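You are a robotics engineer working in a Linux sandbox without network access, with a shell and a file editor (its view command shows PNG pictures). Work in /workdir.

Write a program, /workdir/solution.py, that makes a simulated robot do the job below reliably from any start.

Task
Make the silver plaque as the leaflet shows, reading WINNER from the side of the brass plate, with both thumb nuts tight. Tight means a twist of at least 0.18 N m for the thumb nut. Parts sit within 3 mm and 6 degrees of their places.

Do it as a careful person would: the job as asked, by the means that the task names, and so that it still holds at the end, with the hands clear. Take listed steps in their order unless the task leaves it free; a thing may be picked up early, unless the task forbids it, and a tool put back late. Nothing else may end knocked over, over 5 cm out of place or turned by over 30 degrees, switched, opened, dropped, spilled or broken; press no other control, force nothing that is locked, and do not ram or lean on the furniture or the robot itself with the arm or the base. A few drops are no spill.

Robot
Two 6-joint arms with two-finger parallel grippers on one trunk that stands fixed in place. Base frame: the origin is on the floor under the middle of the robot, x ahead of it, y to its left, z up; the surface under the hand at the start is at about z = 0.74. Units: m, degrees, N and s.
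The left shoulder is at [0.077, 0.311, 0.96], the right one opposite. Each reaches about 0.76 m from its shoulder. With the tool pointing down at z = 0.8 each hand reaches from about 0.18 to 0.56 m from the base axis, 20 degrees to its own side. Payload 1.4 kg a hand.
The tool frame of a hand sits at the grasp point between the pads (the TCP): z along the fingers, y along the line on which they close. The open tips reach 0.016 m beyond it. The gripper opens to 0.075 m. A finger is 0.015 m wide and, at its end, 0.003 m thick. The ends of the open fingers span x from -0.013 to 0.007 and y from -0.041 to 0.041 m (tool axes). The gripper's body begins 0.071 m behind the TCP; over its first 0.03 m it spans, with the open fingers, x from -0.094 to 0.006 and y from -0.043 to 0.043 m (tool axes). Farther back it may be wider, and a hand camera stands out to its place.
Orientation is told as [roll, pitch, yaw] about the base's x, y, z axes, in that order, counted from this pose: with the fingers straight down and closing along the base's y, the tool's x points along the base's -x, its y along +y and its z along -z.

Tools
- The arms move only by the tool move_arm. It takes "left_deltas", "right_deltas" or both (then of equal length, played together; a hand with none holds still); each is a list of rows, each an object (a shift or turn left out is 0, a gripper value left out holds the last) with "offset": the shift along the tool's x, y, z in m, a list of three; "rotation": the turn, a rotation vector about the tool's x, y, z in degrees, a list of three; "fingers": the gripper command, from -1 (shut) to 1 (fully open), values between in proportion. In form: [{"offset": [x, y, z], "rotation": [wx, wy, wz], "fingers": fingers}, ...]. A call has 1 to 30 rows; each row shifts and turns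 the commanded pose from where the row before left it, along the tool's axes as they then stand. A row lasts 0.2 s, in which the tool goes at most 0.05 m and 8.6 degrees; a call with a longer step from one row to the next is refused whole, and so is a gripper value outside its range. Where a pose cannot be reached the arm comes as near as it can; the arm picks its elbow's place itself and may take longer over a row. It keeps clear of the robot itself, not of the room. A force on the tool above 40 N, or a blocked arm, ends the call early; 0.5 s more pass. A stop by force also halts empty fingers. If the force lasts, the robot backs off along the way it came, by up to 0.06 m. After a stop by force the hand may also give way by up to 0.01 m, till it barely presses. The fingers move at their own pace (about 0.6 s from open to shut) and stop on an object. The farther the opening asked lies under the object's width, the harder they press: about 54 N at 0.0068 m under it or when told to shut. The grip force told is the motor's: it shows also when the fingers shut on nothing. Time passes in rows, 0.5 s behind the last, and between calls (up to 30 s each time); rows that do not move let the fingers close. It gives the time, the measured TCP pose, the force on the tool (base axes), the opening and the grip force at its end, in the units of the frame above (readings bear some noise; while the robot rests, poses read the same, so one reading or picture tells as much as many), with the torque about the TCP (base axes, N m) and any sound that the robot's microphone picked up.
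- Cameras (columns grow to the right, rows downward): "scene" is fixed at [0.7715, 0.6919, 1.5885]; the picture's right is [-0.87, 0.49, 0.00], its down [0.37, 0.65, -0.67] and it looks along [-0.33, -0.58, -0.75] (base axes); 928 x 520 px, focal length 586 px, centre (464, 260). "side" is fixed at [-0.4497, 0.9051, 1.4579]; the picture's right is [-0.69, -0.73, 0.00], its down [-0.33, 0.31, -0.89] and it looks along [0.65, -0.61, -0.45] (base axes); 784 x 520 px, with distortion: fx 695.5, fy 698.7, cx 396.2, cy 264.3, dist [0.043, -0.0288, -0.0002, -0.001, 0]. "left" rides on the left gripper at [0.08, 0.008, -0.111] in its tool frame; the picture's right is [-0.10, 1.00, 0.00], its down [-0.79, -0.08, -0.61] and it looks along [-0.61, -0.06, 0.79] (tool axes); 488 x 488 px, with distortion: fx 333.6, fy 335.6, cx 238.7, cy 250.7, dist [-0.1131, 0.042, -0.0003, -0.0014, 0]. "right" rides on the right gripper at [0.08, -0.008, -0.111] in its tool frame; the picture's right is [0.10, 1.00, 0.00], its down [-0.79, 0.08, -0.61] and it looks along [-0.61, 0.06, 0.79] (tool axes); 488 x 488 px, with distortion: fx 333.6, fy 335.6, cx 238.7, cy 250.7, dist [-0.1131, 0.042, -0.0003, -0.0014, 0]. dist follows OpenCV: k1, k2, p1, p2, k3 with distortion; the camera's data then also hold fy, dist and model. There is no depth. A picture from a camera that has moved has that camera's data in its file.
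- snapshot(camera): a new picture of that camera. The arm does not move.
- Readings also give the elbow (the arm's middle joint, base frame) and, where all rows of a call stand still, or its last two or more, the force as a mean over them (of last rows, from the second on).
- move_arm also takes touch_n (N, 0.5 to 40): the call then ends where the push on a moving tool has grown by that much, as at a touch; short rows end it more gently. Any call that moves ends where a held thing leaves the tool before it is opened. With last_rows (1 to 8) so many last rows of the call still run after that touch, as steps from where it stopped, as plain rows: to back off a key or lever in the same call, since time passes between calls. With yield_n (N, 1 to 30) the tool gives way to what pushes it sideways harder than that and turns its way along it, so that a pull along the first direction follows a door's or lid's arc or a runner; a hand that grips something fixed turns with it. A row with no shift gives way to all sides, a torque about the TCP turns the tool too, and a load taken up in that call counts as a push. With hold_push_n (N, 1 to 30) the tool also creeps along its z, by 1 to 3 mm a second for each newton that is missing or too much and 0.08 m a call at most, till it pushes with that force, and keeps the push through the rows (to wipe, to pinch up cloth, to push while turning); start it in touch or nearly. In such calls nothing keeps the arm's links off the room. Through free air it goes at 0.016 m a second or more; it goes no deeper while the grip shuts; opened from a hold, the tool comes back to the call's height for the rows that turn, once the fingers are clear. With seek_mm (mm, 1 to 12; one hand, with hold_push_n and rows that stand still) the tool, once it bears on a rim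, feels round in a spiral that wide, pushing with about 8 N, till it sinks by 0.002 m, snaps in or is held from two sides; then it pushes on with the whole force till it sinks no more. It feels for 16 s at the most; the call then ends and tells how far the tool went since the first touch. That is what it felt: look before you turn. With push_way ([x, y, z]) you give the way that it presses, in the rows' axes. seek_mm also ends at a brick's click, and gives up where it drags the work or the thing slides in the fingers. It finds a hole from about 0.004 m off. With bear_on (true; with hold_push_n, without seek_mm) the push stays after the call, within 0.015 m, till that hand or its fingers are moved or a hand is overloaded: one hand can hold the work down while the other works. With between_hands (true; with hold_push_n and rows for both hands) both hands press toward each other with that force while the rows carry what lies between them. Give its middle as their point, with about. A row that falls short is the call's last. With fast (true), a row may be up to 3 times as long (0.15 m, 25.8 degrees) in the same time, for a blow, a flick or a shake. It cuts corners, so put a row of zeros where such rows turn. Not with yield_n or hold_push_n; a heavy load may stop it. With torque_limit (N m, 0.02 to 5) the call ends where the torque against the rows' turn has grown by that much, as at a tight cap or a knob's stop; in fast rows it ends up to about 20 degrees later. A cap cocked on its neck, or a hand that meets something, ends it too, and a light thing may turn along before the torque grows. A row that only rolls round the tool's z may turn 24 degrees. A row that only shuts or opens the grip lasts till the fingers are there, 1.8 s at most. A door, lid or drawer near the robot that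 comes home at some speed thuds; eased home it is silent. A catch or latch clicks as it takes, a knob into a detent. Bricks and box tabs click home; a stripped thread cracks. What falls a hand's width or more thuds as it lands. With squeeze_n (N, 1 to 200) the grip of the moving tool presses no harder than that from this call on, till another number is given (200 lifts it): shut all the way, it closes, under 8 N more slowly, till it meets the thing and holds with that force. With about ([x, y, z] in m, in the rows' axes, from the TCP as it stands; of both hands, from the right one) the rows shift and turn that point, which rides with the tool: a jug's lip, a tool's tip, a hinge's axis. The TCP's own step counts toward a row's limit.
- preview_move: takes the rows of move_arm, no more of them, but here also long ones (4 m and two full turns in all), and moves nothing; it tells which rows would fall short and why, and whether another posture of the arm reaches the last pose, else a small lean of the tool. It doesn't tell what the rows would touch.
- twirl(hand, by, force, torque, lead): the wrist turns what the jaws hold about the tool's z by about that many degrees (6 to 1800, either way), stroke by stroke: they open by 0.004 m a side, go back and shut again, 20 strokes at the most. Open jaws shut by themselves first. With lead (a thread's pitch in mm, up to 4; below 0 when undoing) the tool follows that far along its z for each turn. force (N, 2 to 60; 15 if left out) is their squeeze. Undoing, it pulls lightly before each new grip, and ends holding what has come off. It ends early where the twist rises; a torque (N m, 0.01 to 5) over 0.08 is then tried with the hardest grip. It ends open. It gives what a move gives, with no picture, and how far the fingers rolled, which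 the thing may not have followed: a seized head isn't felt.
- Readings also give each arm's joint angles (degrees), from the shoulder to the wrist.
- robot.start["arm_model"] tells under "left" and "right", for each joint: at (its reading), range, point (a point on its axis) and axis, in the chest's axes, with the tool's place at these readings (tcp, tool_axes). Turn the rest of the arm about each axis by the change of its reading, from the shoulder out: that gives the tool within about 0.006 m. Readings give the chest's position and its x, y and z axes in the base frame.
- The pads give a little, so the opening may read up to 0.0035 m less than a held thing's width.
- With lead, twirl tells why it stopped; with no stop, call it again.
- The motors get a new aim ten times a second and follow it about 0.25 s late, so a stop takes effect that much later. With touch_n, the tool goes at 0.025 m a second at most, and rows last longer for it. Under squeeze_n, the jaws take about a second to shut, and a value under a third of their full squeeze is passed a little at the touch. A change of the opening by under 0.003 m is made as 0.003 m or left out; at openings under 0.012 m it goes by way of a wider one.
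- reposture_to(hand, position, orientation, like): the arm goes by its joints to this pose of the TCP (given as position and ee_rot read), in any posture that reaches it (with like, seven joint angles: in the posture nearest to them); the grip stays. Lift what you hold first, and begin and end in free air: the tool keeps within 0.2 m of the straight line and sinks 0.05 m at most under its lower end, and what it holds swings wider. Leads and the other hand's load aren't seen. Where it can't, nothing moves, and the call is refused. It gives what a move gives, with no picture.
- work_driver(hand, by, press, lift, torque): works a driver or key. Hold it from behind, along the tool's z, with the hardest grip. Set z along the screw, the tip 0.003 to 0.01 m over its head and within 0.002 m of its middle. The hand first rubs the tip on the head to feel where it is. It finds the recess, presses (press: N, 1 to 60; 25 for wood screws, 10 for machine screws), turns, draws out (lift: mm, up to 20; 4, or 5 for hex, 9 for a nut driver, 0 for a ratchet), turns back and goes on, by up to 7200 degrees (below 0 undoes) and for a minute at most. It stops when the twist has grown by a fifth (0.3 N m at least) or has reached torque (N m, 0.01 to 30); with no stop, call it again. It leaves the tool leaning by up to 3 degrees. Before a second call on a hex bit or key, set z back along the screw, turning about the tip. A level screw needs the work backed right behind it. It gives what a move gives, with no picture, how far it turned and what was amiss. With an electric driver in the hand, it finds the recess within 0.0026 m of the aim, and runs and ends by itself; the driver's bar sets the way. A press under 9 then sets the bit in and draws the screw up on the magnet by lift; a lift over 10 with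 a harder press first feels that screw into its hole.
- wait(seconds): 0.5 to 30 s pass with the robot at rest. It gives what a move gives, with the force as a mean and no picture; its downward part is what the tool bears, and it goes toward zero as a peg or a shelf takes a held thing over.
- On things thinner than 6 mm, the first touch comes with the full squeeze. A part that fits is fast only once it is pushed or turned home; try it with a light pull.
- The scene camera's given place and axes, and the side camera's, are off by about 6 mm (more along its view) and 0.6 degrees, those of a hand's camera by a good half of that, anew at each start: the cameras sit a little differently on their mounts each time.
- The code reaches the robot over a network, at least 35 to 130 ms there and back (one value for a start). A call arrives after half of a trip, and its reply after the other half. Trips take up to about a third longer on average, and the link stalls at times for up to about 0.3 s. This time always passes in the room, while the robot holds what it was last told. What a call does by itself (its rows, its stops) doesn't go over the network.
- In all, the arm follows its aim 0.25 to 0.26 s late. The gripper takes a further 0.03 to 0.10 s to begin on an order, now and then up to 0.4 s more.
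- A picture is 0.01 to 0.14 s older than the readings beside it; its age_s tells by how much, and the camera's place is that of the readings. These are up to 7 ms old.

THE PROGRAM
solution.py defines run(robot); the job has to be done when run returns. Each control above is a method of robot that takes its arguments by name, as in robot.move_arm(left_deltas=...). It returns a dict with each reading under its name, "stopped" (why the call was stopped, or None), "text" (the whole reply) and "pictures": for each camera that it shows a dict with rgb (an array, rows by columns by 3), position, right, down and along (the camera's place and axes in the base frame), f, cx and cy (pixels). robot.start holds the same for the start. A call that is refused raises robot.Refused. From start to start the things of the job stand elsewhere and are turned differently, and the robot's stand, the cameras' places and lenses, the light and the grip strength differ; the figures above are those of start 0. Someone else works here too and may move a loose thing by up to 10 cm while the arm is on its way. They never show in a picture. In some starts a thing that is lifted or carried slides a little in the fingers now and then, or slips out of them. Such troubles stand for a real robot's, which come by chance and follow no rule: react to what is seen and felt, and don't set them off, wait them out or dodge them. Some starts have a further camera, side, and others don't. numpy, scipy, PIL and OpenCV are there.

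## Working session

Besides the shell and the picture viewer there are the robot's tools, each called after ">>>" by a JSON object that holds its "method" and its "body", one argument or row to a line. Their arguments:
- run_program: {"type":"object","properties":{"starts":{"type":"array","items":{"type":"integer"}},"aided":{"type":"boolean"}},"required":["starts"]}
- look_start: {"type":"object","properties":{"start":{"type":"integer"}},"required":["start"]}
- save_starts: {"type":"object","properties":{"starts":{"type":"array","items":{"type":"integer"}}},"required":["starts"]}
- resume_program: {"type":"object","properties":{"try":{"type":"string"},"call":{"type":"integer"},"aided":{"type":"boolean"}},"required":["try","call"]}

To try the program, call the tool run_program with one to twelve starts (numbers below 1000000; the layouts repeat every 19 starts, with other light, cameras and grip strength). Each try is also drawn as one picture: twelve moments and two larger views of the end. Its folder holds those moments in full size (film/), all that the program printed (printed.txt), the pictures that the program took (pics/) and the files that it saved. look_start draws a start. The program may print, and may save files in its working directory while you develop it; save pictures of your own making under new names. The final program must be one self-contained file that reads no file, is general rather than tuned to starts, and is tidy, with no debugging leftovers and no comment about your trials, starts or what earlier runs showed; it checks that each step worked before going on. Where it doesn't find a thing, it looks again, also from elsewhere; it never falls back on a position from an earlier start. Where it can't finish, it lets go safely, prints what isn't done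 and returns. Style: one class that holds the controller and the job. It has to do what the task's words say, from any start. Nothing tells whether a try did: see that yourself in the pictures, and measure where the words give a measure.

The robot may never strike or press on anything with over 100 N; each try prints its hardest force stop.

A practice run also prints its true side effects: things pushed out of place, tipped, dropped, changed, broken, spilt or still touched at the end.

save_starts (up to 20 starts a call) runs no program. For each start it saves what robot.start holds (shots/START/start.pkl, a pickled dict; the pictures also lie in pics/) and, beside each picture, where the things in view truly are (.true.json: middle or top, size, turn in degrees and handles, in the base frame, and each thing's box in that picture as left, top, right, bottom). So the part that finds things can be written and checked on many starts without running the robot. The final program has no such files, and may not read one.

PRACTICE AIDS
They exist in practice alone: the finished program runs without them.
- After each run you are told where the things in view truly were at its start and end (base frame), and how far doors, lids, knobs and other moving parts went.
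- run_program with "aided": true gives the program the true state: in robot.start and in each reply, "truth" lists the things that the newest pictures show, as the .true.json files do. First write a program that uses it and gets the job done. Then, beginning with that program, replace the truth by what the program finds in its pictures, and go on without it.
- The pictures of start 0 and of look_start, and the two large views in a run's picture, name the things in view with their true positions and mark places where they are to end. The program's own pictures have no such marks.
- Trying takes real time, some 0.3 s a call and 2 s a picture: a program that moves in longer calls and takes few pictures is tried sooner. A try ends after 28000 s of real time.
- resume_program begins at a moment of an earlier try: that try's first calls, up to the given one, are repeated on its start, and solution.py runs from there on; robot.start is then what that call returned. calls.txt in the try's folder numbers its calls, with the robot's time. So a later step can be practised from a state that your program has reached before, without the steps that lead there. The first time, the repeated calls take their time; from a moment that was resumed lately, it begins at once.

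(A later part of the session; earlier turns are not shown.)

```bash
cd /workdir; wc -l src/*.py dev/h.py; cat src/a_head.py src/b_shapes.py
```

```text
  174 src/a_head.py
  151 src/b_shapes.py
  258 src/c_core.py
  183 src/d_vision.py
  188 src/e_find.py
  330 src/f_move.py
  154 src/g_hold.py
  351 src/h_job.py
   70 dev/h.py
 1859 total
"""Builds the silver WINNER plaque.

The hand cameras track the parts by their edges. One Kalman filter holds the
poses of all parts together with the errors of both arms, so that the arms are
calibrated as they work. The base is lifted onto the strip rest, where the
hands reach it from straight above, and is carried home when it is finished.

Shapes are written in millimetres and degrees; poses are 4x4 matrices in metres.
A part's x runs the way that the plaque is read, its y up the letters.
"""
from functools import partial
from itertools import product
from types import SimpleNamespace

import cv2
import numpy as np
from scipy.spatial import ConvexHull
from scipy.spatial.transform import Rotation

MM, DEG = 1e-3, np.pi / 180
HANDS = ('left', 'right')
JOINTS = [0, 1, 3, 4, 5, 6]
UPRIGHT = np.array([0, 0, 0, 0, 90 * DEG, 0])
DOWN = np.diag([-1.0, 1, -1, 1])
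TABLE = 0.74
OPEN = 75
LAG = np.array([0.28, 0.8, 0.7, 0.5, 0.45, 0.35]) * DEG
STIFFNESS = np.array([80, 80, 80, 13, 13, 13])
STUD, PITCH, STRIP = 168, 35, 8
ENDS = (-1, 1)
STRIPS = ('backing', 'window')
BIG = (*STRIPS, 'base')
HOVER, REGRASP = 32, 4
FAR, NEAR = 63, -12
TILES = {1: 'W', 2: 'I', 3: 'N', 4: 'N', 5: 'E', 6: 'R', 0: 'star', 7: 'star'}
TWIST = 0.6
RED, SILVER, BLUE, INK, BRASS, WOOD, ANY = range(7)


def shift(x=0, y=0, z=0):
    """A translation by millimetres."""
    pose = np.eye(4)
    pose[:3, 3] = x * MM, y * MM, z * MM
    return pose


def step(six):
    """The pose of a translation (m) and a rotation vector (rad)."""
    pose = np.eye(4)
    pose[:3, :3] = cv2.Rodrigues(np.array(six[3:], float))[0]
    pose[:3, 3] = six[:3]
    return pose


def turn(axis, degrees):
    """A rotation about 'x', 'y' or 'z'."""
    return step(np.eye(6)[3 + 'xyz'.index(axis)] * degrees * DEG)


def inv(pose):
    return np.linalg.inv(pose)


def gap(start, end):
    """The six numbers for which start @ step(six) is end."""
    pose = inv(start) @ end
    return np.r_[pose[:3, 3], cv2.Rodrigues(pose[:3, :3].copy())[0].ravel()]


def level(pose, height):
    """The pose laid flat, at a height in millimetres."""
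    return shift(*pose[:2, 3] / MM, height) @ turn('z', np.arctan2(pose[1, 0], pose[0, 0]) / DEG)


def adjoint(pose):
    """Maps a small step of a frame to that of a frame fixed to it at pose."""
    matrix = np.zeros((6, 6))
    matrix[:3, :3] = matrix[3:, 3:] = pose[:3, :3].T
    matrix[:3, 3:] = pose[:3, :3].T @ np.cross(np.eye(3), pose[:3, 3]).T
    return matrix


def spread(millimetres, degrees):
    """Standard deviations of a pose; each argument is one number or three."""
    return np.r_[np.ones(3) * millimetres * MM, np.ones(3) * degrees * DEG]


def turned(sigma, pose):
    """The covariance, in a pose's own axes, of deviations along its parent's axes."""
    axes = np.kron(np.eye(2), pose[:3, :3])
    return axes.T * sigma ** 2 @ axes


def carry(pose, points):
    return points @ np.swapaxes(pose[..., :3, :3], -1, -2) + pose[..., None, :3, 3]


def unit(vectors):
    return vectors / (np.linalg.norm(vectors, axis=-1, keepdims=True) + 1e-12)


def tilt_of(pose):
    """The angle in degrees between a pose's z and that of its parent."""
    return np.arccos(np.clip(pose[..., 2, 2], -1, 1)) / DEG


def lookup(image, pixels):
    """The image's values at an array of pixel positions."""
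    pixels = np.asarray(pixels, np.float32)
    rows = pixels.reshape(-1, pixels.shape[-2], 2)
    values = cv2.remap(image, rows, None, cv2.INTER_LINEAR, borderMode=cv2.BORDER_REPLICATE)
    return values.reshape(pixels.shape[:-1] + image.shape[2:])


def oblong(length, width, x=0, y=0, radius=0):
    corners = np.array([[1, -1], [1, 1], [-1, 1], [-1, -1]]) * [length / 2 - radius, width / 2 - radius]
    if radius:
        angles = (np.arange(4)[:, None] + np.linspace(-1, 0, 4)) * np.pi / 2
        corners = corners[:, None] + radius * np.stack([np.cos(angles), np.sin(angles)], -1)
    return corners.reshape(-1, 2) + [x, y]


def circle(radius, x=0, sides=16):
    """A polygon whose sides touch the circle."""
    angles = np.arange(sides) * 2 * np.pi / sides
    return radius / np.cos(np.pi / sides) * np.c_[np.cos(angles), np.sin(angles)] + [x, 0]


def edge(start, end, colour, spacing=3, seen=(0, 0, 0), unseen=(0, 0, 0), radius=0):
    """Samples of a straight edge that has the colour on its left.

    A row holds point, direction, the normal of a face that has to be seen, that of
    one that has to be unseen, the radius to which the edge is rounded, and colour.
    """
    start, end = np.array(start, float), np.array(end, float)
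    count = max(1, round(np.linalg.norm(end - start) / spacing))
    return np.array([[*(start + (end - start) * (k + 0.5) / count) * MM, *unit(end - start),
                      *seen, *unseen, radius * MM, colour] for k in range(count)])


def rim(outline, z, colour, spacing=3, hole=False, facing=1, radius=0):
    """Samples round a level face; a rounded rim shows only against what is behind it."""
    points = np.c_[outline, np.full(len(outline), z)][::-facing if hole else facing]
    return np.vstack([
        edge(a, b, colour, spacing, (0, 0, facing), np.cross(unit(b - a), (0, 0, bool(radius))), radius)
        for a, b in zip(points, np.roll(points, -1, 0))])


def barrel(x, radius, bottom, top, colour):
    """Samples of both outlines of an upright cylinder."""
    ends = [(x, 0, bottom), (x, 0, top)]
    return np.vstack([edge(*ends[::way], colour, 2, radius=radius) for way in (1, -1)])


def solid(corners):
    """The convex hull of the corners, as ten planes with outward normals."""
    planes = np.unique(ConvexHull(np.array(corners) * MM).equations.round(6), axis=0)
    return np.vstack([planes, np.tile([0, 0, 0, -1.0], (10 - len(planes), 1))])


def prism(outline, bottom, top):
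    return solid([(x, y, z) for x, y in outline for z in (bottom, top)])


def cloud(outline, bottom, top, count=1):
    """Points round the lower and upper face of a prism."""
    ring = np.vstack([np.linspace(a, b, count, endpoint=False) for a, b in zip(outline, np.roll(outline, -1, 0))])
    return np.array([(x, y, z) for x, y in ring for z in (bottom, top)]) * MM


def model(edges=(), solids=(), **more):
    return SimpleNamespace(edges=np.vstack([np.zeros((0, 14)), *edges]),
                           solids=np.array(solids).reshape(-1, 10, 4), **more)


STROKES = {
    'W': [[(-9, 10), (-4.5, -10), (0, 4), (4.5, -10), (9, 10)]],
    'I': [[(0, -10), (0, 10)], [(-4, 10), (4, 10)], [(-4, -10), (4, -10)]],
    'N': [[(-7, -10), (-7, 10), (7, -10), (7, 10)]],
    'E': [[(7, 10), (-6, 10), (-6, -10), (7, -10)], [(-6, 0), (4, 0)]],
    'R': [[(-6.5, -10), (-6.5, 10), (3, 10), (6.5, 7.5), (6.5, 2.5), (3, 0), (-6.5, 0)], [(0.5, 0), (7, -10)]],
    'T': [[(-8, 10), (8, 10)], [(0, 10), (0, -10)]],
    'L': [[(-6, 10), (-6, -10), (7, -10)]],
    'star': [],
}
TILE_GRID = np.array(list(product(np.linspace(-11, 11, 19), np.linspace(-13, 13, 23), [20]))) * MM
# Height, rear edge, front edge and thickness of a finger, from its tip to its root.
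FINGER = np.array([(16, -7.5, 3, 2.5), (7, -14, 7, 4.2), (-12, -25, 8.5, 7.5), (-51, -49, 11.5, 24),
                   (-71, -55, 12, 24)])
TIP_CORNERS = np.array([(-7.5, 0, 16), (3, 0, 16)]) * MM
PALM = [(oblong(106, 112, -41), -111, -69), (oblong(84, 84, -44.5), -200, -111), (oblong(34, 40, 88), -135, -103)]


def grip_pose(yaw, tilt):
    """The tool's pose with the middle of its pads at the origin; at zero it points down and closes along y."""
    return turn('z', yaw) @ turn('y', -tilt) @ DOWN @ shift(z=-11)


def low_grip(x, height, yaw, tilt):
    """A grip whose lowest fingertip corner is at that height."""
    pose = grip_pose(yaw, tilt)
    return shift(x, 0, height) @ shift(z=-carry(pose, TIP_CORNERS)[:, 2].min() / MM) @ pose


def grasps(cases):
    """Gathers cases of the tool's pose, the width, a cost and whether the part can be fitted when held so."""
    return SimpleNamespace(**dict(zip(('poses', 'widths', 'costs', 'fitting'), map(np.array, zip(*cases)))))


def all_round(widths, height, lean):
    """Grasps from every side of a small part, for its width at each yaw."""
    return grasps((shift(z=height) @ grip_pose(yaw, tilt), width, min(abs(tilt), 60) / 40,
                   abs(tilt) <= lean and width == widths[0])
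                  for yaw, width in widths.items() for tilt in (*range(-140, 141, 10), 180, 160, -160))


def post_grasps(x, height, width):
    """Grasps of an upright round part of the base."""
    return grasps((low_grip(x, height, yaw, tilt), width, abs(tilt) / 60, True)
                  for yaw in range(0, 360, 10) for tilt in range(-50, 51, 5))


def tile_model(kind):
    """A blue tile with a raised sign, and the sign's pattern on TILE_GRID."""
    image = np.zeros((400, 400), np.uint8)
    for stroke in STROKES[kind]:
        cv2.polylines(image, [np.int32(np.round(np.array(stroke) * 10 + 200))], False, 1, 42)
    if kind == 'star':
        points = circle(1, sides=12)[:, ::-1] * np.tile([[12.4], [6]], (6, 1))
        cv2.fillPoly(image, [np.int32(np.round(points * 10 + 200))], 1)
    edges = [rim(oblong(26, 30), 16, BLUE, 2.5)]
    for contour in cv2.findContours(image, cv2.RETR_LIST, cv2.CHAIN_APPROX_NONE)[0]:
        outline = cv2.approxPolyDP(contour, 1.5, True)[::-1, 0] / 10 - 20
        edges.append(rim(outline, 20, INK, 2.5))
    pattern = lookup(cv2.GaussianBlur(np.float32(image), (0, 0), 7), TILE_GRID[:, :2] / MM * 10 + 200)
    return model(edges, [prism(oblong(26, 30), 0, 16), prism(oblong(21, 24), 16, 20)],
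                 points=cloud(oblong(26, 30), 0, 16), middle=np.array([0, 0, 10 * MM]), rests=[np.eye(4)],
                 pattern=unit(pattern - pattern.mean()), squeeze=20, weight=0.1,
                 grasps=all_round({0: 30, 90: 26, 180: 30, 270: 26}, 13, 30))


def strip_grasps(end, width):
    """Grasps across a strip near one of its ends, with the hand well clear of the middle."""
    cases = [(low_grip(end * x, 1.7, yaw, tilt), width, ((x - 140) / 40) ** 2 + (tilt / 40) ** 2, True)
             for x in range(90, 151, 10) for yaw in (0, 180) for tilt in range(-45, 46, 5)]
    return grasps(case for case in cases if (end * carry(case[0], PALM_POINTS)[:, 0] > 0.02).all())


def strip_model(length, width, colour, windows, weight):
    edges = [rim(oblong(length, width, radius=5), STRIP, colour, 7)]
    edges += [rim(circle(4.35, x), STRIP, colour, hole=True) for x in (-STUD, STUD)]
    edges += [rim(oblong(27, 31, (k - 3.5) * PITCH), STRIP, colour, 7, hole=True) for k in range(windows)]
    return model(edges, [prism(oblong(length, width), 0, STRIP)], weight=weight,
                 handles={end: strip_grasps(end, width) for end in ENDS})


def base_model(*strips):
    """The base with these strips on it; the origin lies on the wood, midway between the studs."""
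    level = STRIP * len(strips)
    edges = [rim(oblong(381.4, 91.6, y=-14), -4, WOOD, 7, radius=4), rim(oblong(114.4, 22.2, y=-47), 0.7, BRASS, 5)]
    foot = np.c_[oblong(381.4, 91.6, y=-14), np.full(4, -18)]
    edges += [edge(a, b, WOOD, 7, np.cross(unit(b - a), (0, 0, 1)), (0, 0, -1), 4)
              for a, b in zip(foot, np.roll(foot, -1, 0))]
    edges += [barrel(x, 3.8, level + 2, 24, BRASS) for x in (-STUD, STUD)]
    solids = [prism(oblong(390, 100, y=-14), -22, 0)] + [prism(circle(4, x, 8), 0, 28) for x in (-STUD, STUD)]
    for k, strip in enumerate(strips):
        edges.append(strip.edges + np.eye(14)[2] * k * STRIP * MM)
        solids.append(strip.solids[0] @ shift(z=-k * STRIP))
    return model(edges, solids, weight=8,
                 handles={end: post_grasps(end * STUD, max(3, level + 1.5), 8) for end in ENDS})


def nut_model():
    edges = [rim(circle(13.7, sides=24), 22, ANY), rim(circle(4.2), 22, ANY, hole=True),
             rim(circle(13.7, sides=24), 10, ANY, facing=-1), rim(circle(9), 0, ANY, facing=-1),
             rim(circle(4.2), 0, ANY, hole=True, facing=-1),
             rim(circle(13.7, sides=24), 10, ANY), rim(circle(9), 0, ANY),
             rim(circle(13.7, sides=24), 22, ANY, facing=-1),
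             barrel(0, 13.7, 11, 21, ANY), barrel(0, 9, 1, 9, ANY)]
    return model(edges, [prism(circle(12.8, sides=8), 10, 22), prism(circle(8.4, sides=8), 0, 10)],
                 points=np.vstack([cloud(circle(13.6, sides=12), 10, 22), cloud(circle(9, sides=12), 0, 10)]),
                 middle=np.array([0, 0, 14 * MM]), rests=[np.eye(4), turn('y', 90)], squeeze=30, weight=0.4,
                 grasps=all_round(dict.fromkeys(range(0, 360, 30), 27), 14.5, 0))


def finger_points(side, heights, count=2):
    sections = [[np.interp(-z, -FINGER[:, 0], column) for column in FINGER.T] for z in heights]
    return np.array([(x, side * y, z) for z, rear, front, thick in sections
                     for x in np.linspace(rear, front, count) for y in (0, thick)])


def jaws_model():
    """The outlines of the open fingers as the hand's own camera sees them."""
    edges = []
    for side in (-1, 1):
        line = [(-39, 0, -35), (-25, 0, -12), (-14, 0, 7), (-7.5, 0, 16), (3, 0, 16),
                (3, 1.9, 16), (3.3, 3, 14.5), (6, 4.2, 7), (6, 7.5, -12), (6, 17, -35)]
        line = (np.array(line) + [0, OPEN / 2, 0]) * [1, side, 1]
        edges += [edge(a, b, ANY, 2) for a, b in zip(line, line[1:])]
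    return model(edges)


FINGER_POINTS = finger_points(1, (16, 11, 6, 0, -8, -18, -32, -51), 5) * MM
PALM_POINTS = np.vstack([cloud(*part, 4) for part in PALM])
TILE_TURNS = np.array(
    [turn('z', yaw) for yaw in range(0, 360, 8)]
    + [turn('z', way) @ turn('x', 24) @ turn('z', yaw) for way in range(0, 360, 45) for yaw in range(0, 360, 10)]
    + [turn('z', way) @ turn('x', 90) @ turn('z', yaw) for way in range(0, 360, 12) for yaw in range(0, 360, 90)])
NUT_TURNS = np.array([np.eye(4), turn('y', 180)]
                     + [turn('z', way) @ turn('y', tilt) for way in range(0, 360, 24) for tilt in (65, 90)])
NUT_HANDLES = {end: post_grasps(end * STUD, 25, 27) for end in ENDS}
SLACK = spread(0.5, 0.12)
EDGE_BLOOM = np.array([0.2, 0.27, 0, 0.2, 0, 0, 0])
MODELS = {kind: tile_model(kind) for kind in STROKES}
MODELS.update(
    nut=nut_model(), jaws=jaws_model(), camera=model(),
    backing=strip_model(376, 58, RED, 0, 0.5), window=strip_model(368, 50, SILVER, 8, 0.3),
    rest=model(solids=[prism(bar, 0, 12) for bar in (oblong(12, 150, -147), oblong(12, 150, 147), oblong(294, 12))]),
    mat=model(solids=[prism(oblong(720, 560, y=175), -9, 0), prism(oblong(1800, 800, y=280), -40, -9)]),
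    leaflet=model(solids=[solid([(x, y, z) for x in (-212, 212) for y, z in ((252, 0), (445, 268), (460, 0))])]),
    palm=model(solids=[prism(*part) for part in PALM[:2]]), guard=model(solids=[prism(oblong(230, 130), -290, -65)]))
MODELS.update({f'base {count}': base_model(*[MODELS[name] for name in STRIPS[:count]]) for count in range(3)})
MODELS.update({f'finger {side}': model(solids=[solid(finger_points(side, FINGER[k:k + 2, 0])) for k in range(4)])
               for side in (-1, 1)})
```

```bash
cd /workdir; cat src/c_core.py
```

```text
class PlaqueMaker:
    """The controller and the job."""

    def __init__(self, robot):
        self.robot = robot
        self.state = robot.start
        self.random = np.random.default_rng(0)
        self.errors, self.cov = np.zeros(0), np.zeros((0, 0))
        self.arms, self.things, self.holds, self.spare, self.found = {}, {}, {}, [], 0
        self.missed = None
        for hand in HANDS:
            self.model_arm(hand)

    # ------------------------------------------------------------------ arms

    def model_arm(self, hand):
        """Sets up an arm's geometry, its unknown errors and what rides on its hand."""
        start = self.robot.start
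        data = start['arm_model'][hand]
        chest, home = np.eye(4), np.eye(4)
        chest[:3] = np.array([*start['chest axes'], start['chest position']]).T
        home[:3] = np.array([*data['tool_axes'], data['tcp']]).T
        home = step(gap(np.eye(4), chest @ home))
        sigma = np.r_[np.full(6, 2.5 * DEG), np.array([0, 0.1, 0.15, 0.7, 1, 0.5]) * DEG, np.full(6, 0.08 * DEG),
                      spread(8, 0.7), SLACK]
        arm = self.arms[hand] = SimpleNamespace(
            home=home, zero=np.array(data['at'])[JOINTS] * DEG, limits=np.array(data['range'])[JOINTS] * DEG,
            points=carry(chest, np.array(data['point'])[JOINTS]),
            axes=unit(np.array(data['axis'])[JOINTS] @ chest[:3, :3].T),
            slots=self.allot(sigma), lag=LAG.copy(), weight=0, side=1 if hand == 'left' else -1)
        tool, axes, points = self.chain(hand, UPRIGHT)
        wrist = np.r_[points[5, :2], points[4, 2]]
        upper, fore = points[2] - points[1], points[3] - points[2]
        arm.shape = SimpleNamespace(
            foot=np.r_[points[0, :2], points[1, 2]], shoulder=points[1, 0] - points[0, 0],
            upper=np.hypot(*upper[::2]), fore=np.hypot(*fore[::2]), bend=np.arctan2(*fore[::2]),
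            link=wrist[2] - points[3, 2], wrist=inv(tool) @ np.r_[wrist, 1], sense=np.sign(axes.sum(1)))
        arm.q = arm.looked = self.read_joints(hand)
        arm.aim = arm.q.copy()
        picture = start['pictures'][hand]
        camera = np.eye(4)
        camera[:3] = np.array([picture[key] for key in ('right', 'down', 'along', 'position')]).T
        mount = step(gap(self.read_pose(hand), camera))
        self.add(f'{hand} camera', 'camera', hand, mount, spread(3.5, 0.4))
        for kind in ('palm', 'guard', 'jaws', 'finger -1', 'finger 1'):
            self.add(f'{hand} {kind}', kind, hand, np.eye(4), np.zeros(6))
        self.take_readings(hand)

    def read_pose(self, hand):
        roll, pitch, yaw = self.state[f'{hand}_ee_rot']
        pose = turn('z', yaw) @ turn('y', pitch) @ turn('x', roll) @ DOWN
        pose[:3, 3] = self.state[f'{hand}_position']
        return pose

    def read_joints(self, hand):
        """The joint readings, refined by the finer reading of the tool's pose."""
        q = np.array(self.state[f'{hand}_joint angles'])[JOINTS] * DEG
        return self.solve(lambda angles: self.nominal(hand, angles), self.read_pose(hand), q)[0]

    def take_readings(self, hand):
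        arm = self.arms[hand]
        arm.q = self.read_joints(hand)
        arm.push = np.tanh((arm.aim - arm.q) / (0.1 * DEG))
        arm.opening = self.state[f'{hand}_gripper_width'] / MM
        arm.tool = None
        for side in (-1, 1):
            self.things[f'{hand} finger {side}'].local = shift(y=side * arm.opening / 2)

    def chain(self, hand, q):
        """The tool's pose and the joints' axes and points at these angles."""
        arm = self.arms[hand]
        pose, axes, points = np.eye(4), np.zeros((6, 3)), np.zeros((6, 3))
        for k in range(6):
            axes[k] = pose[:3, :3] @ arm.axes[k]
            points[k] = pose[:3, :3] @ arm.points[k] + pose[:3, 3]
            joint = np.eye(4)
            joint[:3, :3] = cv2.Rodrigues(arm.axes[k] * (q[k] - arm.zero[k]))[0]
            joint[:3, 3] = arm.points[k] - joint[:3, :3] @ arm.points[k]
            pose = pose @ joint
        return pose @ arm.home, axes, points

    def nominal(self, hand, q):
        """The tool's pose as the robot reckons it, and its Jacobian in the tool's axes."""
        pose, axes, points = self.chain(hand, q)
        return pose, np.c_[np.cross(axes, pose[:3, 3] - points) @ pose[:3, :3], axes @ pose[:3, :3]].T

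    def actual(self, hand, q, push=0):
        """The tool's true pose, with its Jacobian by the arm's errors.

        These are, six of each: the joints' offsets, their sag under the arm's weight,
        their backlash, the misplacement of the arm's foot, and a slack that fades.
        """
        arm = self.arms[hand]
        offset, sag, backlash, foot, slack = self.errors[arm.slots].reshape(5, 6)
        pose, axes, points = self.chain(hand, q)
        centres = np.array([(points[1] + points[2]) / 2, (points[2] + points[3]) / 2, points[3], points[4],
                            *carry(pose, np.array([(-0.04, 0, -0.1), (0, 0, 0)]))])
        weights = np.triu(np.ones((6, 6)), -1) * [15, 10, 4.5, 4, 7.5, arm.weight]
        levers = weights @ centres - weights.sum(1)[:, None] * points
        load = axes[:, 1] * levers[:, 0] - axes[:, 0] * levers[:, 1]
        pose, jacobian = self.nominal(hand, q + offset + sag * load + backlash * push)
        stand = step(np.r_[arm.shape.foot, 0, 0, 0])
        reach = inv(stand) @ pose
        return (stand @ step(foot) @ reach @ step(slack),
                np.c_[jacobian, jacobian * load, jacobian * push, adjoint(reach), np.eye(6)])

    @staticmethod
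    def solve(forward, target, q):
        """The angles near q at which forward gives the target, and what is left of the gap."""
        scale = np.array([1, 1, 1, 0.3, 0.3, 0.3])
        for _ in range(20):
            pose, jacobian = forward(q)
            error, jacobian = gap(pose, target) * scale, jacobian[:, :6] * scale[:, None]
            if np.abs(error).max() < 2e-5:
                break
            change = np.linalg.solve(jacobian.T @ jacobian + 2e-5 * np.eye(6), jacobian.T @ error)
            q = q + change * min(1, 0.3 / np.abs(change).max())
        return q, np.linalg.norm(error)

    def postures(self, hand, poses):
        """Rough angles for an array of true tool poses, and a cost that is infinite out of reach."""
        arm = self.arms[hand]
        shape = arm.shape
        offset, _, _, foot, _ = self.errors[arm.slots].reshape(5, 6)
        poses = inv(step(np.r_[shape.foot, 0, 0, 0]) @ step(foot)) @ poses
        wrist = (poses @ shape.wrist)[..., :3]
        bearing = np.arctan2(wrist[..., 1], wrist[..., 0])
        cos, sin = np.cos(bearing)[..., None], np.sin(bearing)[..., None]
        ahead = poses[..., 0, :3] * cos + poses[..., 1, :3] * sin
        across = poses[..., 1, :3] * cos - poses[..., 0, :3] * sin
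        pitch = np.arctan2(ahead[..., 2], poses[..., 2, 2]) % (2 * np.pi)
        out = np.hypot(wrist[..., 0], wrist[..., 1]) - shape.shoulder - shape.link * np.sin(pitch)
        up = wrist[..., 2] - shape.link * np.cos(pitch)
        span = np.hypot(out, up)
        elbow = np.arccos(np.clip((span ** 2 - shape.upper ** 2 - shape.fore ** 2)
                                  / (2 * shape.upper * shape.fore), -1, 1))
        shoulder = np.arctan2(out, up) - np.arctan2(shape.fore * np.sin(elbow),
                                                    shape.upper + shape.fore * np.cos(elbow))
        q = np.stack([bearing, shoulder, elbow - shape.bend, pitch - shoulder - elbow + shape.bend,
                      -np.arcsin(np.clip(across[..., 2], -1, 1)), np.arctan2(across[..., 0], across[..., 1])], -1)
        q = q * shape.sense + UPRIGHT - offset
        room = np.minimum(q - arm.limits[:, 0], arm.limits[:, 1] - q).min(-1) / DEG
        spare = (shape.upper + shape.fore - span) / MM
        cost = np.exp(-np.maximum(room, 0) / 8) + 2 * np.exp(-np.maximum(spare, 0) / 18) \
            + 0.5 * (q[..., 4] - np.pi / 2) ** 2
        return q, np.where((room > 4) & (spare > 5) & (span > 0.16) & (out > 0.08), cost, np.inf)

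    def angles(self, hand, pose, push=0):
        """The joint readings at which the tool truly has this pose, or the nearest that can be had."""
        arm = self.arms[hand]
        q = self.postures(hand, pose)[0]
        q[2] = max(q[2], 5 * DEG - arm.shape.bend)
        q = self.solve(lambda angles: self.actual(hand, angles, push), pose, q)[0]
        return self.bounded(hand, q)

    def bounded(self, hand, q):
        arm = self.arms[hand]
        lower = arm.limits[:, 0] + 0.5 * DEG
        lower[2] = 8 * DEG - arm.shape.bend
        return np.clip(q, lower, arm.limits[:, 1] - 0.5 * DEG)

    # ------------------------------------------------------------- estimator

    def allot(self, sigma):
        """Room in the filter for further unknowns."""
        size = len(self.errors)
        self.errors = np.pad(self.errors, (0, len(sigma)))
        self.cov = np.pad(self.cov, (0, len(sigma))) + np.diag(np.pad(sigma, (size, 0)) ** 2)
        return slice(size, size + len(sigma))

    def add(self, name, kind, parent, local, sigma):
        slots = self.spare.pop() if self.spare else self.allot(np.zeros(6))
        self.things[name] = SimpleNamespace(kind=kind, model=MODELS[kind], slots=slots)
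        self.attach(name, parent, sigma, local)

    def forget(self, name):
        self.spare.append(self.things.pop(name).slots)

    def attach(self, name, parent, sigma, local=None):
        """Lets a thing ride on a new parent, forgetting what tied it to the rest."""
        thing = self.things[name]
        thing.local = inv(self.where(parent)) @ self.where(name) if local is None else local
        thing.parent = parent
        self.cov[thing.slots, :] = self.cov[:, thing.slots] = 0
        self.loosen(name, sigma)

    def loosen(self, name, sigma):
        """Adds doubt to a thing's pose, given along its parent's axes."""
        thing = self.things[name]
        self.cov[thing.slots, thing.slots] += turned(sigma, thing.local)

    def tool(self, hand):
        arm = self.arms[hand]
        if arm.tool is None:
            arm.tool = self.actual(hand, arm.q, arm.push)
        return arm.tool

    def where(self, name):
        """The pose of a thing or of a hand's tool in the base frame."""
        if name is None:
            return np.eye(4)
        if name in HANDS:
            return self.tool(name)[0]
        return self.where(self.things[name].parent) @ self.things[name].local

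    def sensitivity(self, name):
        """How a pose changes, in its own axes, with the filter's unknowns."""
        jacobian = np.zeros((6, len(self.errors)))
        if name in HANDS:
            jacobian[:, self.arms[name].slots] = self.tool(name)[1]
        elif name is not None:
            thing = self.things[name]
            jacobian = adjoint(thing.local) @ self.sensitivity(thing.parent)
            jacobian[:, thing.slots] += np.eye(6)
        return jacobian

    def relative(self, origin, name):
        """A thing's pose in another's frame, with its Jacobian."""
        pose = inv(self.where(origin)) @ self.where(name)
        return pose, self.sensitivity(name) - adjoint(pose) @ self.sensitivity(origin)

    def update(self, jacobian, information, pull):
        """Takes in a measurement of a pose, given in information form."""
        shared = self.cov @ jacobian.T
        gain = shared @ np.linalg.inv(np.eye(6) + information @ jacobian @ shared)
        self.cov -= gain @ information @ shared.T
        self.cov = (self.cov + self.cov.T) / 2
        change = gain @ pull
        for arm in self.arms.values():
            self.errors[arm.slots] += change[arm.slots]
            arm.tool = None
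        for thing in self.things.values():
            thing.local = thing.local @ step(change[thing.slots])

    def fade_slack(self, hand):
        """What was learnt about an arm's slack holds only near where it was learnt."""
        arm = self.arms[hand]
        keep = np.exp(-np.sqrt(np.abs(arm.q - arm.looked).max() / (25 * DEG)))
        slots = slice(arm.slots.stop - 6, arm.slots.stop)
        self.errors[slots] *= keep
        self.cov[slots, :] *= keep
        self.cov[:, slots] *= keep
        self.cov[slots, slots] += np.diag(SLACK ** 2) * (1 - keep ** 2)
        arm.looked, arm.tool = arm.q, None

    def root(self, name):
        """The hand that a thing rides on, if any."""
        while name in self.things:
            name = self.things[name].parent
        return name

    def planes(self, names, origin=None):
        """The solids of these things, as planes in the frame of origin."""
        frame = self.where(origin)
        return np.concatenate([np.zeros((0, 10, 4))] + [
            self.things[name].model.solids @ (inv(self.where(name)) @ frame) for name in names])
```

```bash
cd /workdir; cat src/f_move.py
```

```text
    # ---------------------------------------------------------------- motion

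    def call(self, control, **arguments):
        """Runs one of the robot's controls and takes in its readings."""
        self.state = getattr(self.robot, control)(**arguments)
        for hand in HANDS:
            self.take_readings(hand)
        return self.state

    def play(self, paths, openings=None, **options):
        """Sends joint aims, a list for each hand, as rows; False if the robot stopped early."""
        openings = openings or {}
        poses = {hand: [self.chain(hand, q)[0] for q in (self.arms[hand].aim, *path)] for hand, path in paths.items()}
        rows = {hand: [] for hand in paths}
        aims = {hand: [] for hand in paths}
        for k in range(max(map(len, paths.values()))):
            ends = {hand: [poses[hand][min(j, len(poses[hand]) - 1)] for j in (k, k + 1)] for hand in paths}
            gaps = {hand: gap(*ends[hand]) for hand in paths}
            parts = 1 + int(max(max(np.linalg.norm(six[:3]) / 0.049, np.linalg.norm(six[3:]) / (8.5 * DEG))
                                for six in gaps.values()) / (3 if options.get('fast') else 1))
            for hand, part in product(paths, range(parts)):
                six = gap(step(gaps[hand] * part / parts), step(gaps[hand] * (part + 1) / parts))
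                row = {'offset': six[:3].tolist(), 'rotation': (six[3:] / DEG).tolist()}
                if hand in openings:
                    row['fingers'] = float(np.clip(2 * openings[hand] / OPEN - 1, -1, 1))
                rows[hand].append(row)
                aims[hand].append(paths[hand][min(k, len(paths[hand]) - 1)])
        for first in range(0, len(next(iter(rows.values()))), 30):
            for hand in paths:
                self.arms[hand].aim = aims[hand][first:first + 30][-1]
            reply = self.call('move_arm', **{f'{hand}_deltas': rows[hand][first:first + 30] for hand in paths},
                              **options)
            if reply['stopped']:
                for hand in paths:
                    self.regain(hand)
                return False
        for hand in paths:
            self.arms[hand].aim = paths[hand][-1]
        return True

    def regain(self, hand):
        """After a stop the robot's aim is unknown: sets it to where the tool stands."""
        arm = self.arms[hand]
        arm.aim = arm.q.copy()
        try:
            self.call('reposture_to', hand=hand, position=self.state[f'{hand}_position'],
                      orientation=self.state[f'{hand}_ee_rot'], like=self.state[f'{hand}_joint angles'])
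        except self.robot.Refused:
            pass

    def give(self, hand, q, press):
        """How far the joints yield to the load, and to pressing down with that force."""
        pose, axes, points = self.chain(hand, q)
        return np.cross(axes, pose[:3, 3] - points)[:, 2] * (self.arms[hand].weight - press) / STIFFNESS

    def lead(self, hand, path, press):
        """Aims that run ahead of a joint path by as much as load and friction hold each joint back."""
        arm = self.arms[hand]
        changes = np.diff([arm.q, *path], axis=0)
        return [self.bounded(hand, q + self.give(hand, q, force) + arm.lag * np.tanh(change / (0.02 * DEG)))
                for q, change, force in zip(path, changes, np.broadcast_to(press, len(path)))]

    def follow(self, paths, openings=None, press=0, **options):
        """Goes along joint paths; an empty hand learns from its arrival how much the joints lag."""
        starts = {hand: self.arms[hand].q for hand in paths}
        done = self.play({hand: self.lead(hand, path, press) for hand, path in paths.items()}, openings, **options)
        for hand, path in paths.items():
            arm = self.arms[hand]
            recent = path[-1] - [starts[hand], *path][max(0, len(path) - 3)]
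            lag = (arm.aim - arm.q) * np.sign(recent)
            telling = (np.abs(recent) > 0.6 * DEG) & (lag > 0) & (lag < 2.5 * LAG)
            if done and not (arm.weight or np.any(press) or options):
                arm.lag = np.where(telling, arm.lag + 0.1 * (lag - arm.lag), arm.lag)
        return done

    def sweep(self, ways, **options):
        """Takes the tools through lists of true poses, one pose a row."""
        paths = {}
        for hand, poses in ways.items():
            arm = self.arms[hand]
            push = np.tanh((self.angles(hand, poses[-1], arm.push) - arm.q) / (0.1 * DEG))
            paths[hand] = [self.angles(hand, pose, push) for pose in poses]
        return self.follow(paths, **options)

    def glide(self, targets, pace=6, **options):
        """Moves the tools straight to true poses, by pace millimetres a row at most."""
        gaps = {hand: gap(self.where(hand), target) for hand, target in targets.items()}
        count = 2 + int(max(np.linalg.norm(six * [1, 1, 1, 0.12, 0.12, 0.12]) for six in gaps.values()) / (pace * MM))
        return self.sweep({hand: [self.where(hand) @ step(six * k / count) for k in range(1, count + 1)]
                           for hand, six in gaps.items()}, **options)

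    def nudge(self, shifts):
        """Shifts the tools sideways (tool axes) by the wrists alone, which go in finer steps than the arms."""
        paths = {}
        for hand, wanted in shifts.items():
            arm = self.arms[hand]
            change = np.zeros(6)
            change[3:5] = np.linalg.lstsq(self.tool(hand)[1][:2, 3:5], wanted[:2], rcond=0.2)[0]
            stuck = np.maximum(0.7 * arm.lag - (arm.aim - arm.q) * np.sign(change), 0)
            paths[hand] = [self.bounded(hand, arm.aim + 0.9 * change + stuck * np.tanh(change / (0.15 * DEG)))]
        return self.play(paths)

    def settle(self, targets, tolerance):
        """Corrects the tools' positions to a tolerance in millimetres; False if one stays far off."""
        for tries_left in range(5, -1, -1):
            misses = {hand: gap(self.where(hand), target)[:3] for hand, target in targets.items()}
            coarse = [hand for hand, miss in misses.items() if abs(miss[2]) > 2.5 * MM or np.hypot(*miss[:2]) > 5 * MM]
            fine = {hand: miss for hand, miss in misses.items() if np.hypot(*miss[:2]) > tolerance * MM}
            if not tries_left or not (coarse or fine):
                return max(map(np.linalg.norm, misses.values())) < 4.5 * MM
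            if not (self.glide({hand: targets[hand] for hand in coarse}) if coarse else self.nudge(fine)):
                return False

    def edge_in(self, targets, enough, tries):
        """Edges tools that bear on a rim towards their targets, until they sink to enough millimetres above them."""
        for _ in range(tries):
            shifts = {}
            for hand, target in targets.items():
                miss = ((target - self.where(hand)) @ shift(z=22))[:3, 3]
                if -miss[2] > enough * MM:
                    shifts[hand] = np.r_[miss[:2] + self.random.normal(0, 0.5 * MM, 2), 0] @ target[:3, :3]
                self.say('   edge', hand[0], miss / MM)
            if not shifts:
                break
            if not self.nudge(shifts):
                return False
        return True

    def fingers(self, openings, **options):
        return self.play({hand: [self.arms[hand].aim] for hand in openings}, openings, **options)

    def held(self, hand):
        return [name for name, thing in self.things.items()
                if thing.parent == hand and hasattr(thing.model, 'points')]

    def clearance(self, hand, poses, opening, ignore=(), load=True):
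        """The least distance (mm) of the hand and its load from all else, for each tool pose."""
        fingers = FINGER_POINTS + [0, opening / 2 * MM, 0]
        points = np.vstack([fingers, fingers * [1, -1, 1], PALM_POINTS] + [
            carry(self.things[name].local, self.things[name].model.points) for name in self.held(hand) if load])
        margins = np.zeros(len(points))
        margins[2 * len(fingers):][:len(PALM_POINTS)] = 8 * MM
        planes = self.planes([name for name in self.things if self.root(name) != hand and name not in ignore])
        least = []
        for pose in poses:
            near = planes[(planes @ pose[:, 3]).max(1) < 0.25] @ pose
            distances = (near[..., :3] @ points.T + near[..., 3:]).max(1) - margins
            least.append(distances.min(initial=0.1) / MM)
        return np.array(least)

    def hoist(self, hand, q, height):
        """The posture with the arm swung up at the shoulder until the tool is at that height."""
        q = q.copy()
        for _ in range(40):
            if self.actual(hand, q)[0][2, 3] >= height:
                break
            q = self.bounded(hand, q + np.array([0, -1, 0, 0.6, 0, 0]) * DEG)
        return q

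    def route(self, hand, goal, opening):
        """A joint path to the goal: the lowest one that keeps clear, else the clearest."""
        start = self.arms[hand].q
        best = (-np.inf, None)
        for height in (0, 0.82, 0.85, 0.88, 0.93, 1.0):
            corners = [start, self.hoist(hand, start, height), self.hoist(hand, goal, height), goal]
            path = []
            for a, b in zip(corners, corners[1:]):
                count = int(np.ceil(np.abs((b - a) * [1.9, 1.9, 1.6, 1, 1, 1]).max() / (6.5 * DEG)))
                path += [a + (b - a) * k / count for k in range(1, count + 1)]
            path = path or [goal]
            poses = [self.actual(hand, q)[0] for q in (start, *path)]
            clear = self.clearance(hand, poses, opening)
            away = [np.linalg.norm(poses[end][:3, 3] - np.array(poses)[:, :3, 3], axis=1) / MM for end in (0, -1)]
            needed = np.minimum(26, np.minimum(clear[0] + 0.3 * away[0], clear[-1] + 0.3 * away[1]) - 4)
            margin = (clear - needed).min()
            if margin > best[0]:
                best = margin, path
            if margin >= 0:
                break
        return best[1]

    def travel(self, targets, openings=None):
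        """Takes the tools round all obstacles to true poses."""
        paths = {}
        for hand, target in targets.items():
            opening = max(self.arms[hand].opening, (openings or {}).get(hand, 0))
            path = self.route(hand, self.angles(hand, target), opening)
            before = [self.arms[hand].q, *path][-2]
            paths[hand] = path[:-1] + [before + (path[-1] - before) * share for share in (0.6, 0.88, 1)]
        return self.follow(paths, openings)

    def park(self, *hands):
        targets = {hand: shift(270, 450 * self.arms[hand].side, 950) @ DOWN for hand in hands}
        targets = {hand: pose for hand, pose in targets.items()
                   if np.linalg.norm(gap(self.where(hand), pose)[:3]) > 0.04}
        if targets:
            self.travel(targets)

    def vantage(self, hand, point, distance, facing=(0, 0, 1), yaw=None, tilt=None):
        """A tool pose that shows the point from about that distance (m), with its cost."""
        count = 1500
        angles = self.random.uniform([-140, -40, -35], [140, 45, 35], (count, 3))
        poses = np.array([turn('z', z) @ turn('y', -y) @ turn('x', x) @ DOWN for z, y, x in angles])
        cameras = poses @ self.things[f'{hand} camera'].local
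        rays = np.c_[self.random.uniform([-0.2, -0.4], [0.2, -0.12], (count, 2)), np.ones(count)]
        rays = unit((cameras[:, :3, :3] @ rays[..., None])[..., 0])
        ranges = distance * self.random.uniform(1, 1.7, count)
        poses[:, :3, 3] = point - rays * ranges[:, None] - cameras[:, :3, 3]
        q, cost = self.postures(hand, poses)
        cost = cost + 2 * ranges / distance - 4 * np.minimum(-rays @ facing, 0.9) \
            + 0.4 * np.abs(q - self.arms[hand].q).max(1)
        for wanted, angle in zip((yaw, tilt), angles.T):
            cost += 0 if wanted is None else np.abs(angle - wanted) / 15
        for k in np.argsort(cost)[:150]:
            if np.isfinite(cost[k]) and self.clearance(hand, poses[k:k + 1], OPEN)[0] > 24:
                return poses[k], cost[k]
        return None, np.inf

    def inspect(self, point, distance, hands=HANDS):
        """Looks at a point with the hand that does it best; gives the view, or None."""
        options = {hand: self.vantage(hand, point, distance) for hand in hands}
        hand = min(options, key=lambda name: options[name][1])
        if options[hand][0] is None:
            return None
        self.park(HANDS[hand == 'left'])
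        self.travel({hand: options[hand][0]}, {hand: OPEN})
        view = self.snapshot(hand)
        view.sights = self.study(view)
        return view

    # ----------------------------------------------------------------- survey

    def on_bench(self, x, y, z=0):
        """A point in the base frame, from millimetres along the row and away from the rest's middle."""
        return (self.where('bench') @ shift(x, y, z))[:3, 3]

    def find_bench(self, views):
        """Places the work's furniture by the red strip; False if the pictures do not show it."""
        points = []
        for view in views:
            r, g, b = np.moveaxis(cv2.GaussianBlur(view.rgb, (0, 0), 1), 2, 0)
            count, labels, stats, _ = cv2.connectedComponentsWithStats(np.uint8((r > 2 * g) & (r > 1.8 * b) & (r > 50)))
            if count > 1 and stats[1:, 4].max() > 1200:
                pieces = 1 + np.flatnonzero(stats[1:, 4] > 0.3 * stats[1:, 4].max())
                points.append(self.back_project(view, np.argwhere(np.isin(labels, pieces))[:, ::-1], TABLE + 0.029))
        if not points:
            return False
        x = np.mean([np.median(cloud_[:, 0]) for cloud_ in points])
        low, high = np.percentile(np.vstack(points)[:, 1], [1, 99])
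        if high - low < 0.28:
            return False
        self.add('bench', 'camera', None, shift(x / MM - 43, (low + high) / 2 / MM, TABLE / MM + 9) @ turn('z', -90),
                 spread([15, 15, 0.1], [0.02, 0.02, 1]))
        for name, y, z in (('rest', 0, 0), ('mat', 0, 0), ('leaflet', 0, 0),
                           ('window', -45, 12), ('backing', 43, 12), ('base', 171, 24)):
            self.add(name, 'base 0' if name == 'base' else name, 'bench', shift(0, y, z),
                     spread([2, 2, 0.15], [0.1, 0.03, 0.5]) * (name in BIG))
        return True

    def calibrate(self):
        """Finds the work, and learns the arms' errors from the strips as seen in different postures."""
        for x, y in ((350, 190), (420, 150), (300, 260)):
            self.travel({hand: shift(x, y * self.arms[hand].side, 970) @ DOWN for hand in HANDS},
                        dict.fromkeys(HANDS, OPEN))
            shots = [(self.snapshot(hand), self.state, self.arms[hand].aim) for hand in HANDS]
            if self.find_bench([shot[0] for shot in shots]):
                break
        else:
            raise RuntimeError('the strips were not found')
        prior = self.cov.copy()
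        for view, _, _ in shots:
            self.study(view, search=False)
        for hand, other in (HANDS, HANDS[::-1]):
            side = self.arms[hand].side
            self.park(other)
            for along, distance, yaw, tilt in ((150, 0.24, 75, -10), (120, 0.2, 0, 30), (140, 0.19, -75, 0)):
                pose, _ = self.vantage(hand, self.on_bench(-side * along, 20, 20), distance, yaw=yaw * side, tilt=tilt)
                if pose is not None:
                    self.travel({hand: pose})
                    shots.append((self.snapshot(hand), self.state, self.arms[hand].aim))
                    self.study(shots[-1][0], search=False)
        now = self.state, {hand: self.arms[hand].aim for hand in HANDS}
        for _ in range(2):
            size = len(prior)
            self.cov[:size, :size] = prior
            for view, self.state, self.arms[view.hand].aim in shots:
                self.take_readings(view.hand)
                self.fade_slack(view.hand)
                self.study(view, search=False)
        self.state = now[0]
        for hand in HANDS:
            self.arms[hand].aim = now[1][hand]
            self.take_readings(hand)

    def survey(self):
        """Looks over both sides of the mat for the tiles and nuts."""
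        for hand in HANDS:
            for y in (-10, 130, 250):
                self.inspect(self.on_bench(-310 * self.arms[hand].side, y, 10), 0.26, [hand])

    def find(self, kind, place):
        """The loose part of that kind nearest to a place; if none is known, looks until one is, or gives None."""
        spots = [self.on_bench(x, y, 10) for x in (-420, -280, -100, 100, 280, 420) for y in (-40, 110, 270)]
        spots.sort(key=lambda spot: np.linalg.norm(spot - (place if self.missed is None else self.missed)))
        views = [(spot, 0.2) for spot in spots]
        if self.missed is not None:
            views = [(self.missed, 0.25), (self.missed, 0.17), *views]
        for spot, distance in views:
            if self.loose(kind):
                break
            self.say('search', kind, spot / MM)
            self.inspect(spot, distance)
        self.missed = None
        return min(self.loose(kind), key=lambda name: np.linalg.norm(self.middle(name) - place), default=None)

    def relocate(self, name):
        """Looks at both ends of a long thing, allowing ever more for its having moved; True once both are seen."""
        for reach in (8, 20, 45):
            seen = 0
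            for hand in HANDS:
                end = self.where(name) @ shift(-150 * self.arms[hand].side)
                view = self.inspect(end[:3, 3], 0.22 + 2 * reach * MM, [hand])
                if view is not None:
                    seen += bool(view.sights[name]
                                 or self.track(view, name, spread([reach, reach, 6], [5, 2, reach / 3])))
            self.say('relocate', name, reach, seen)
            if seen == 2:
                return True
        return False
```

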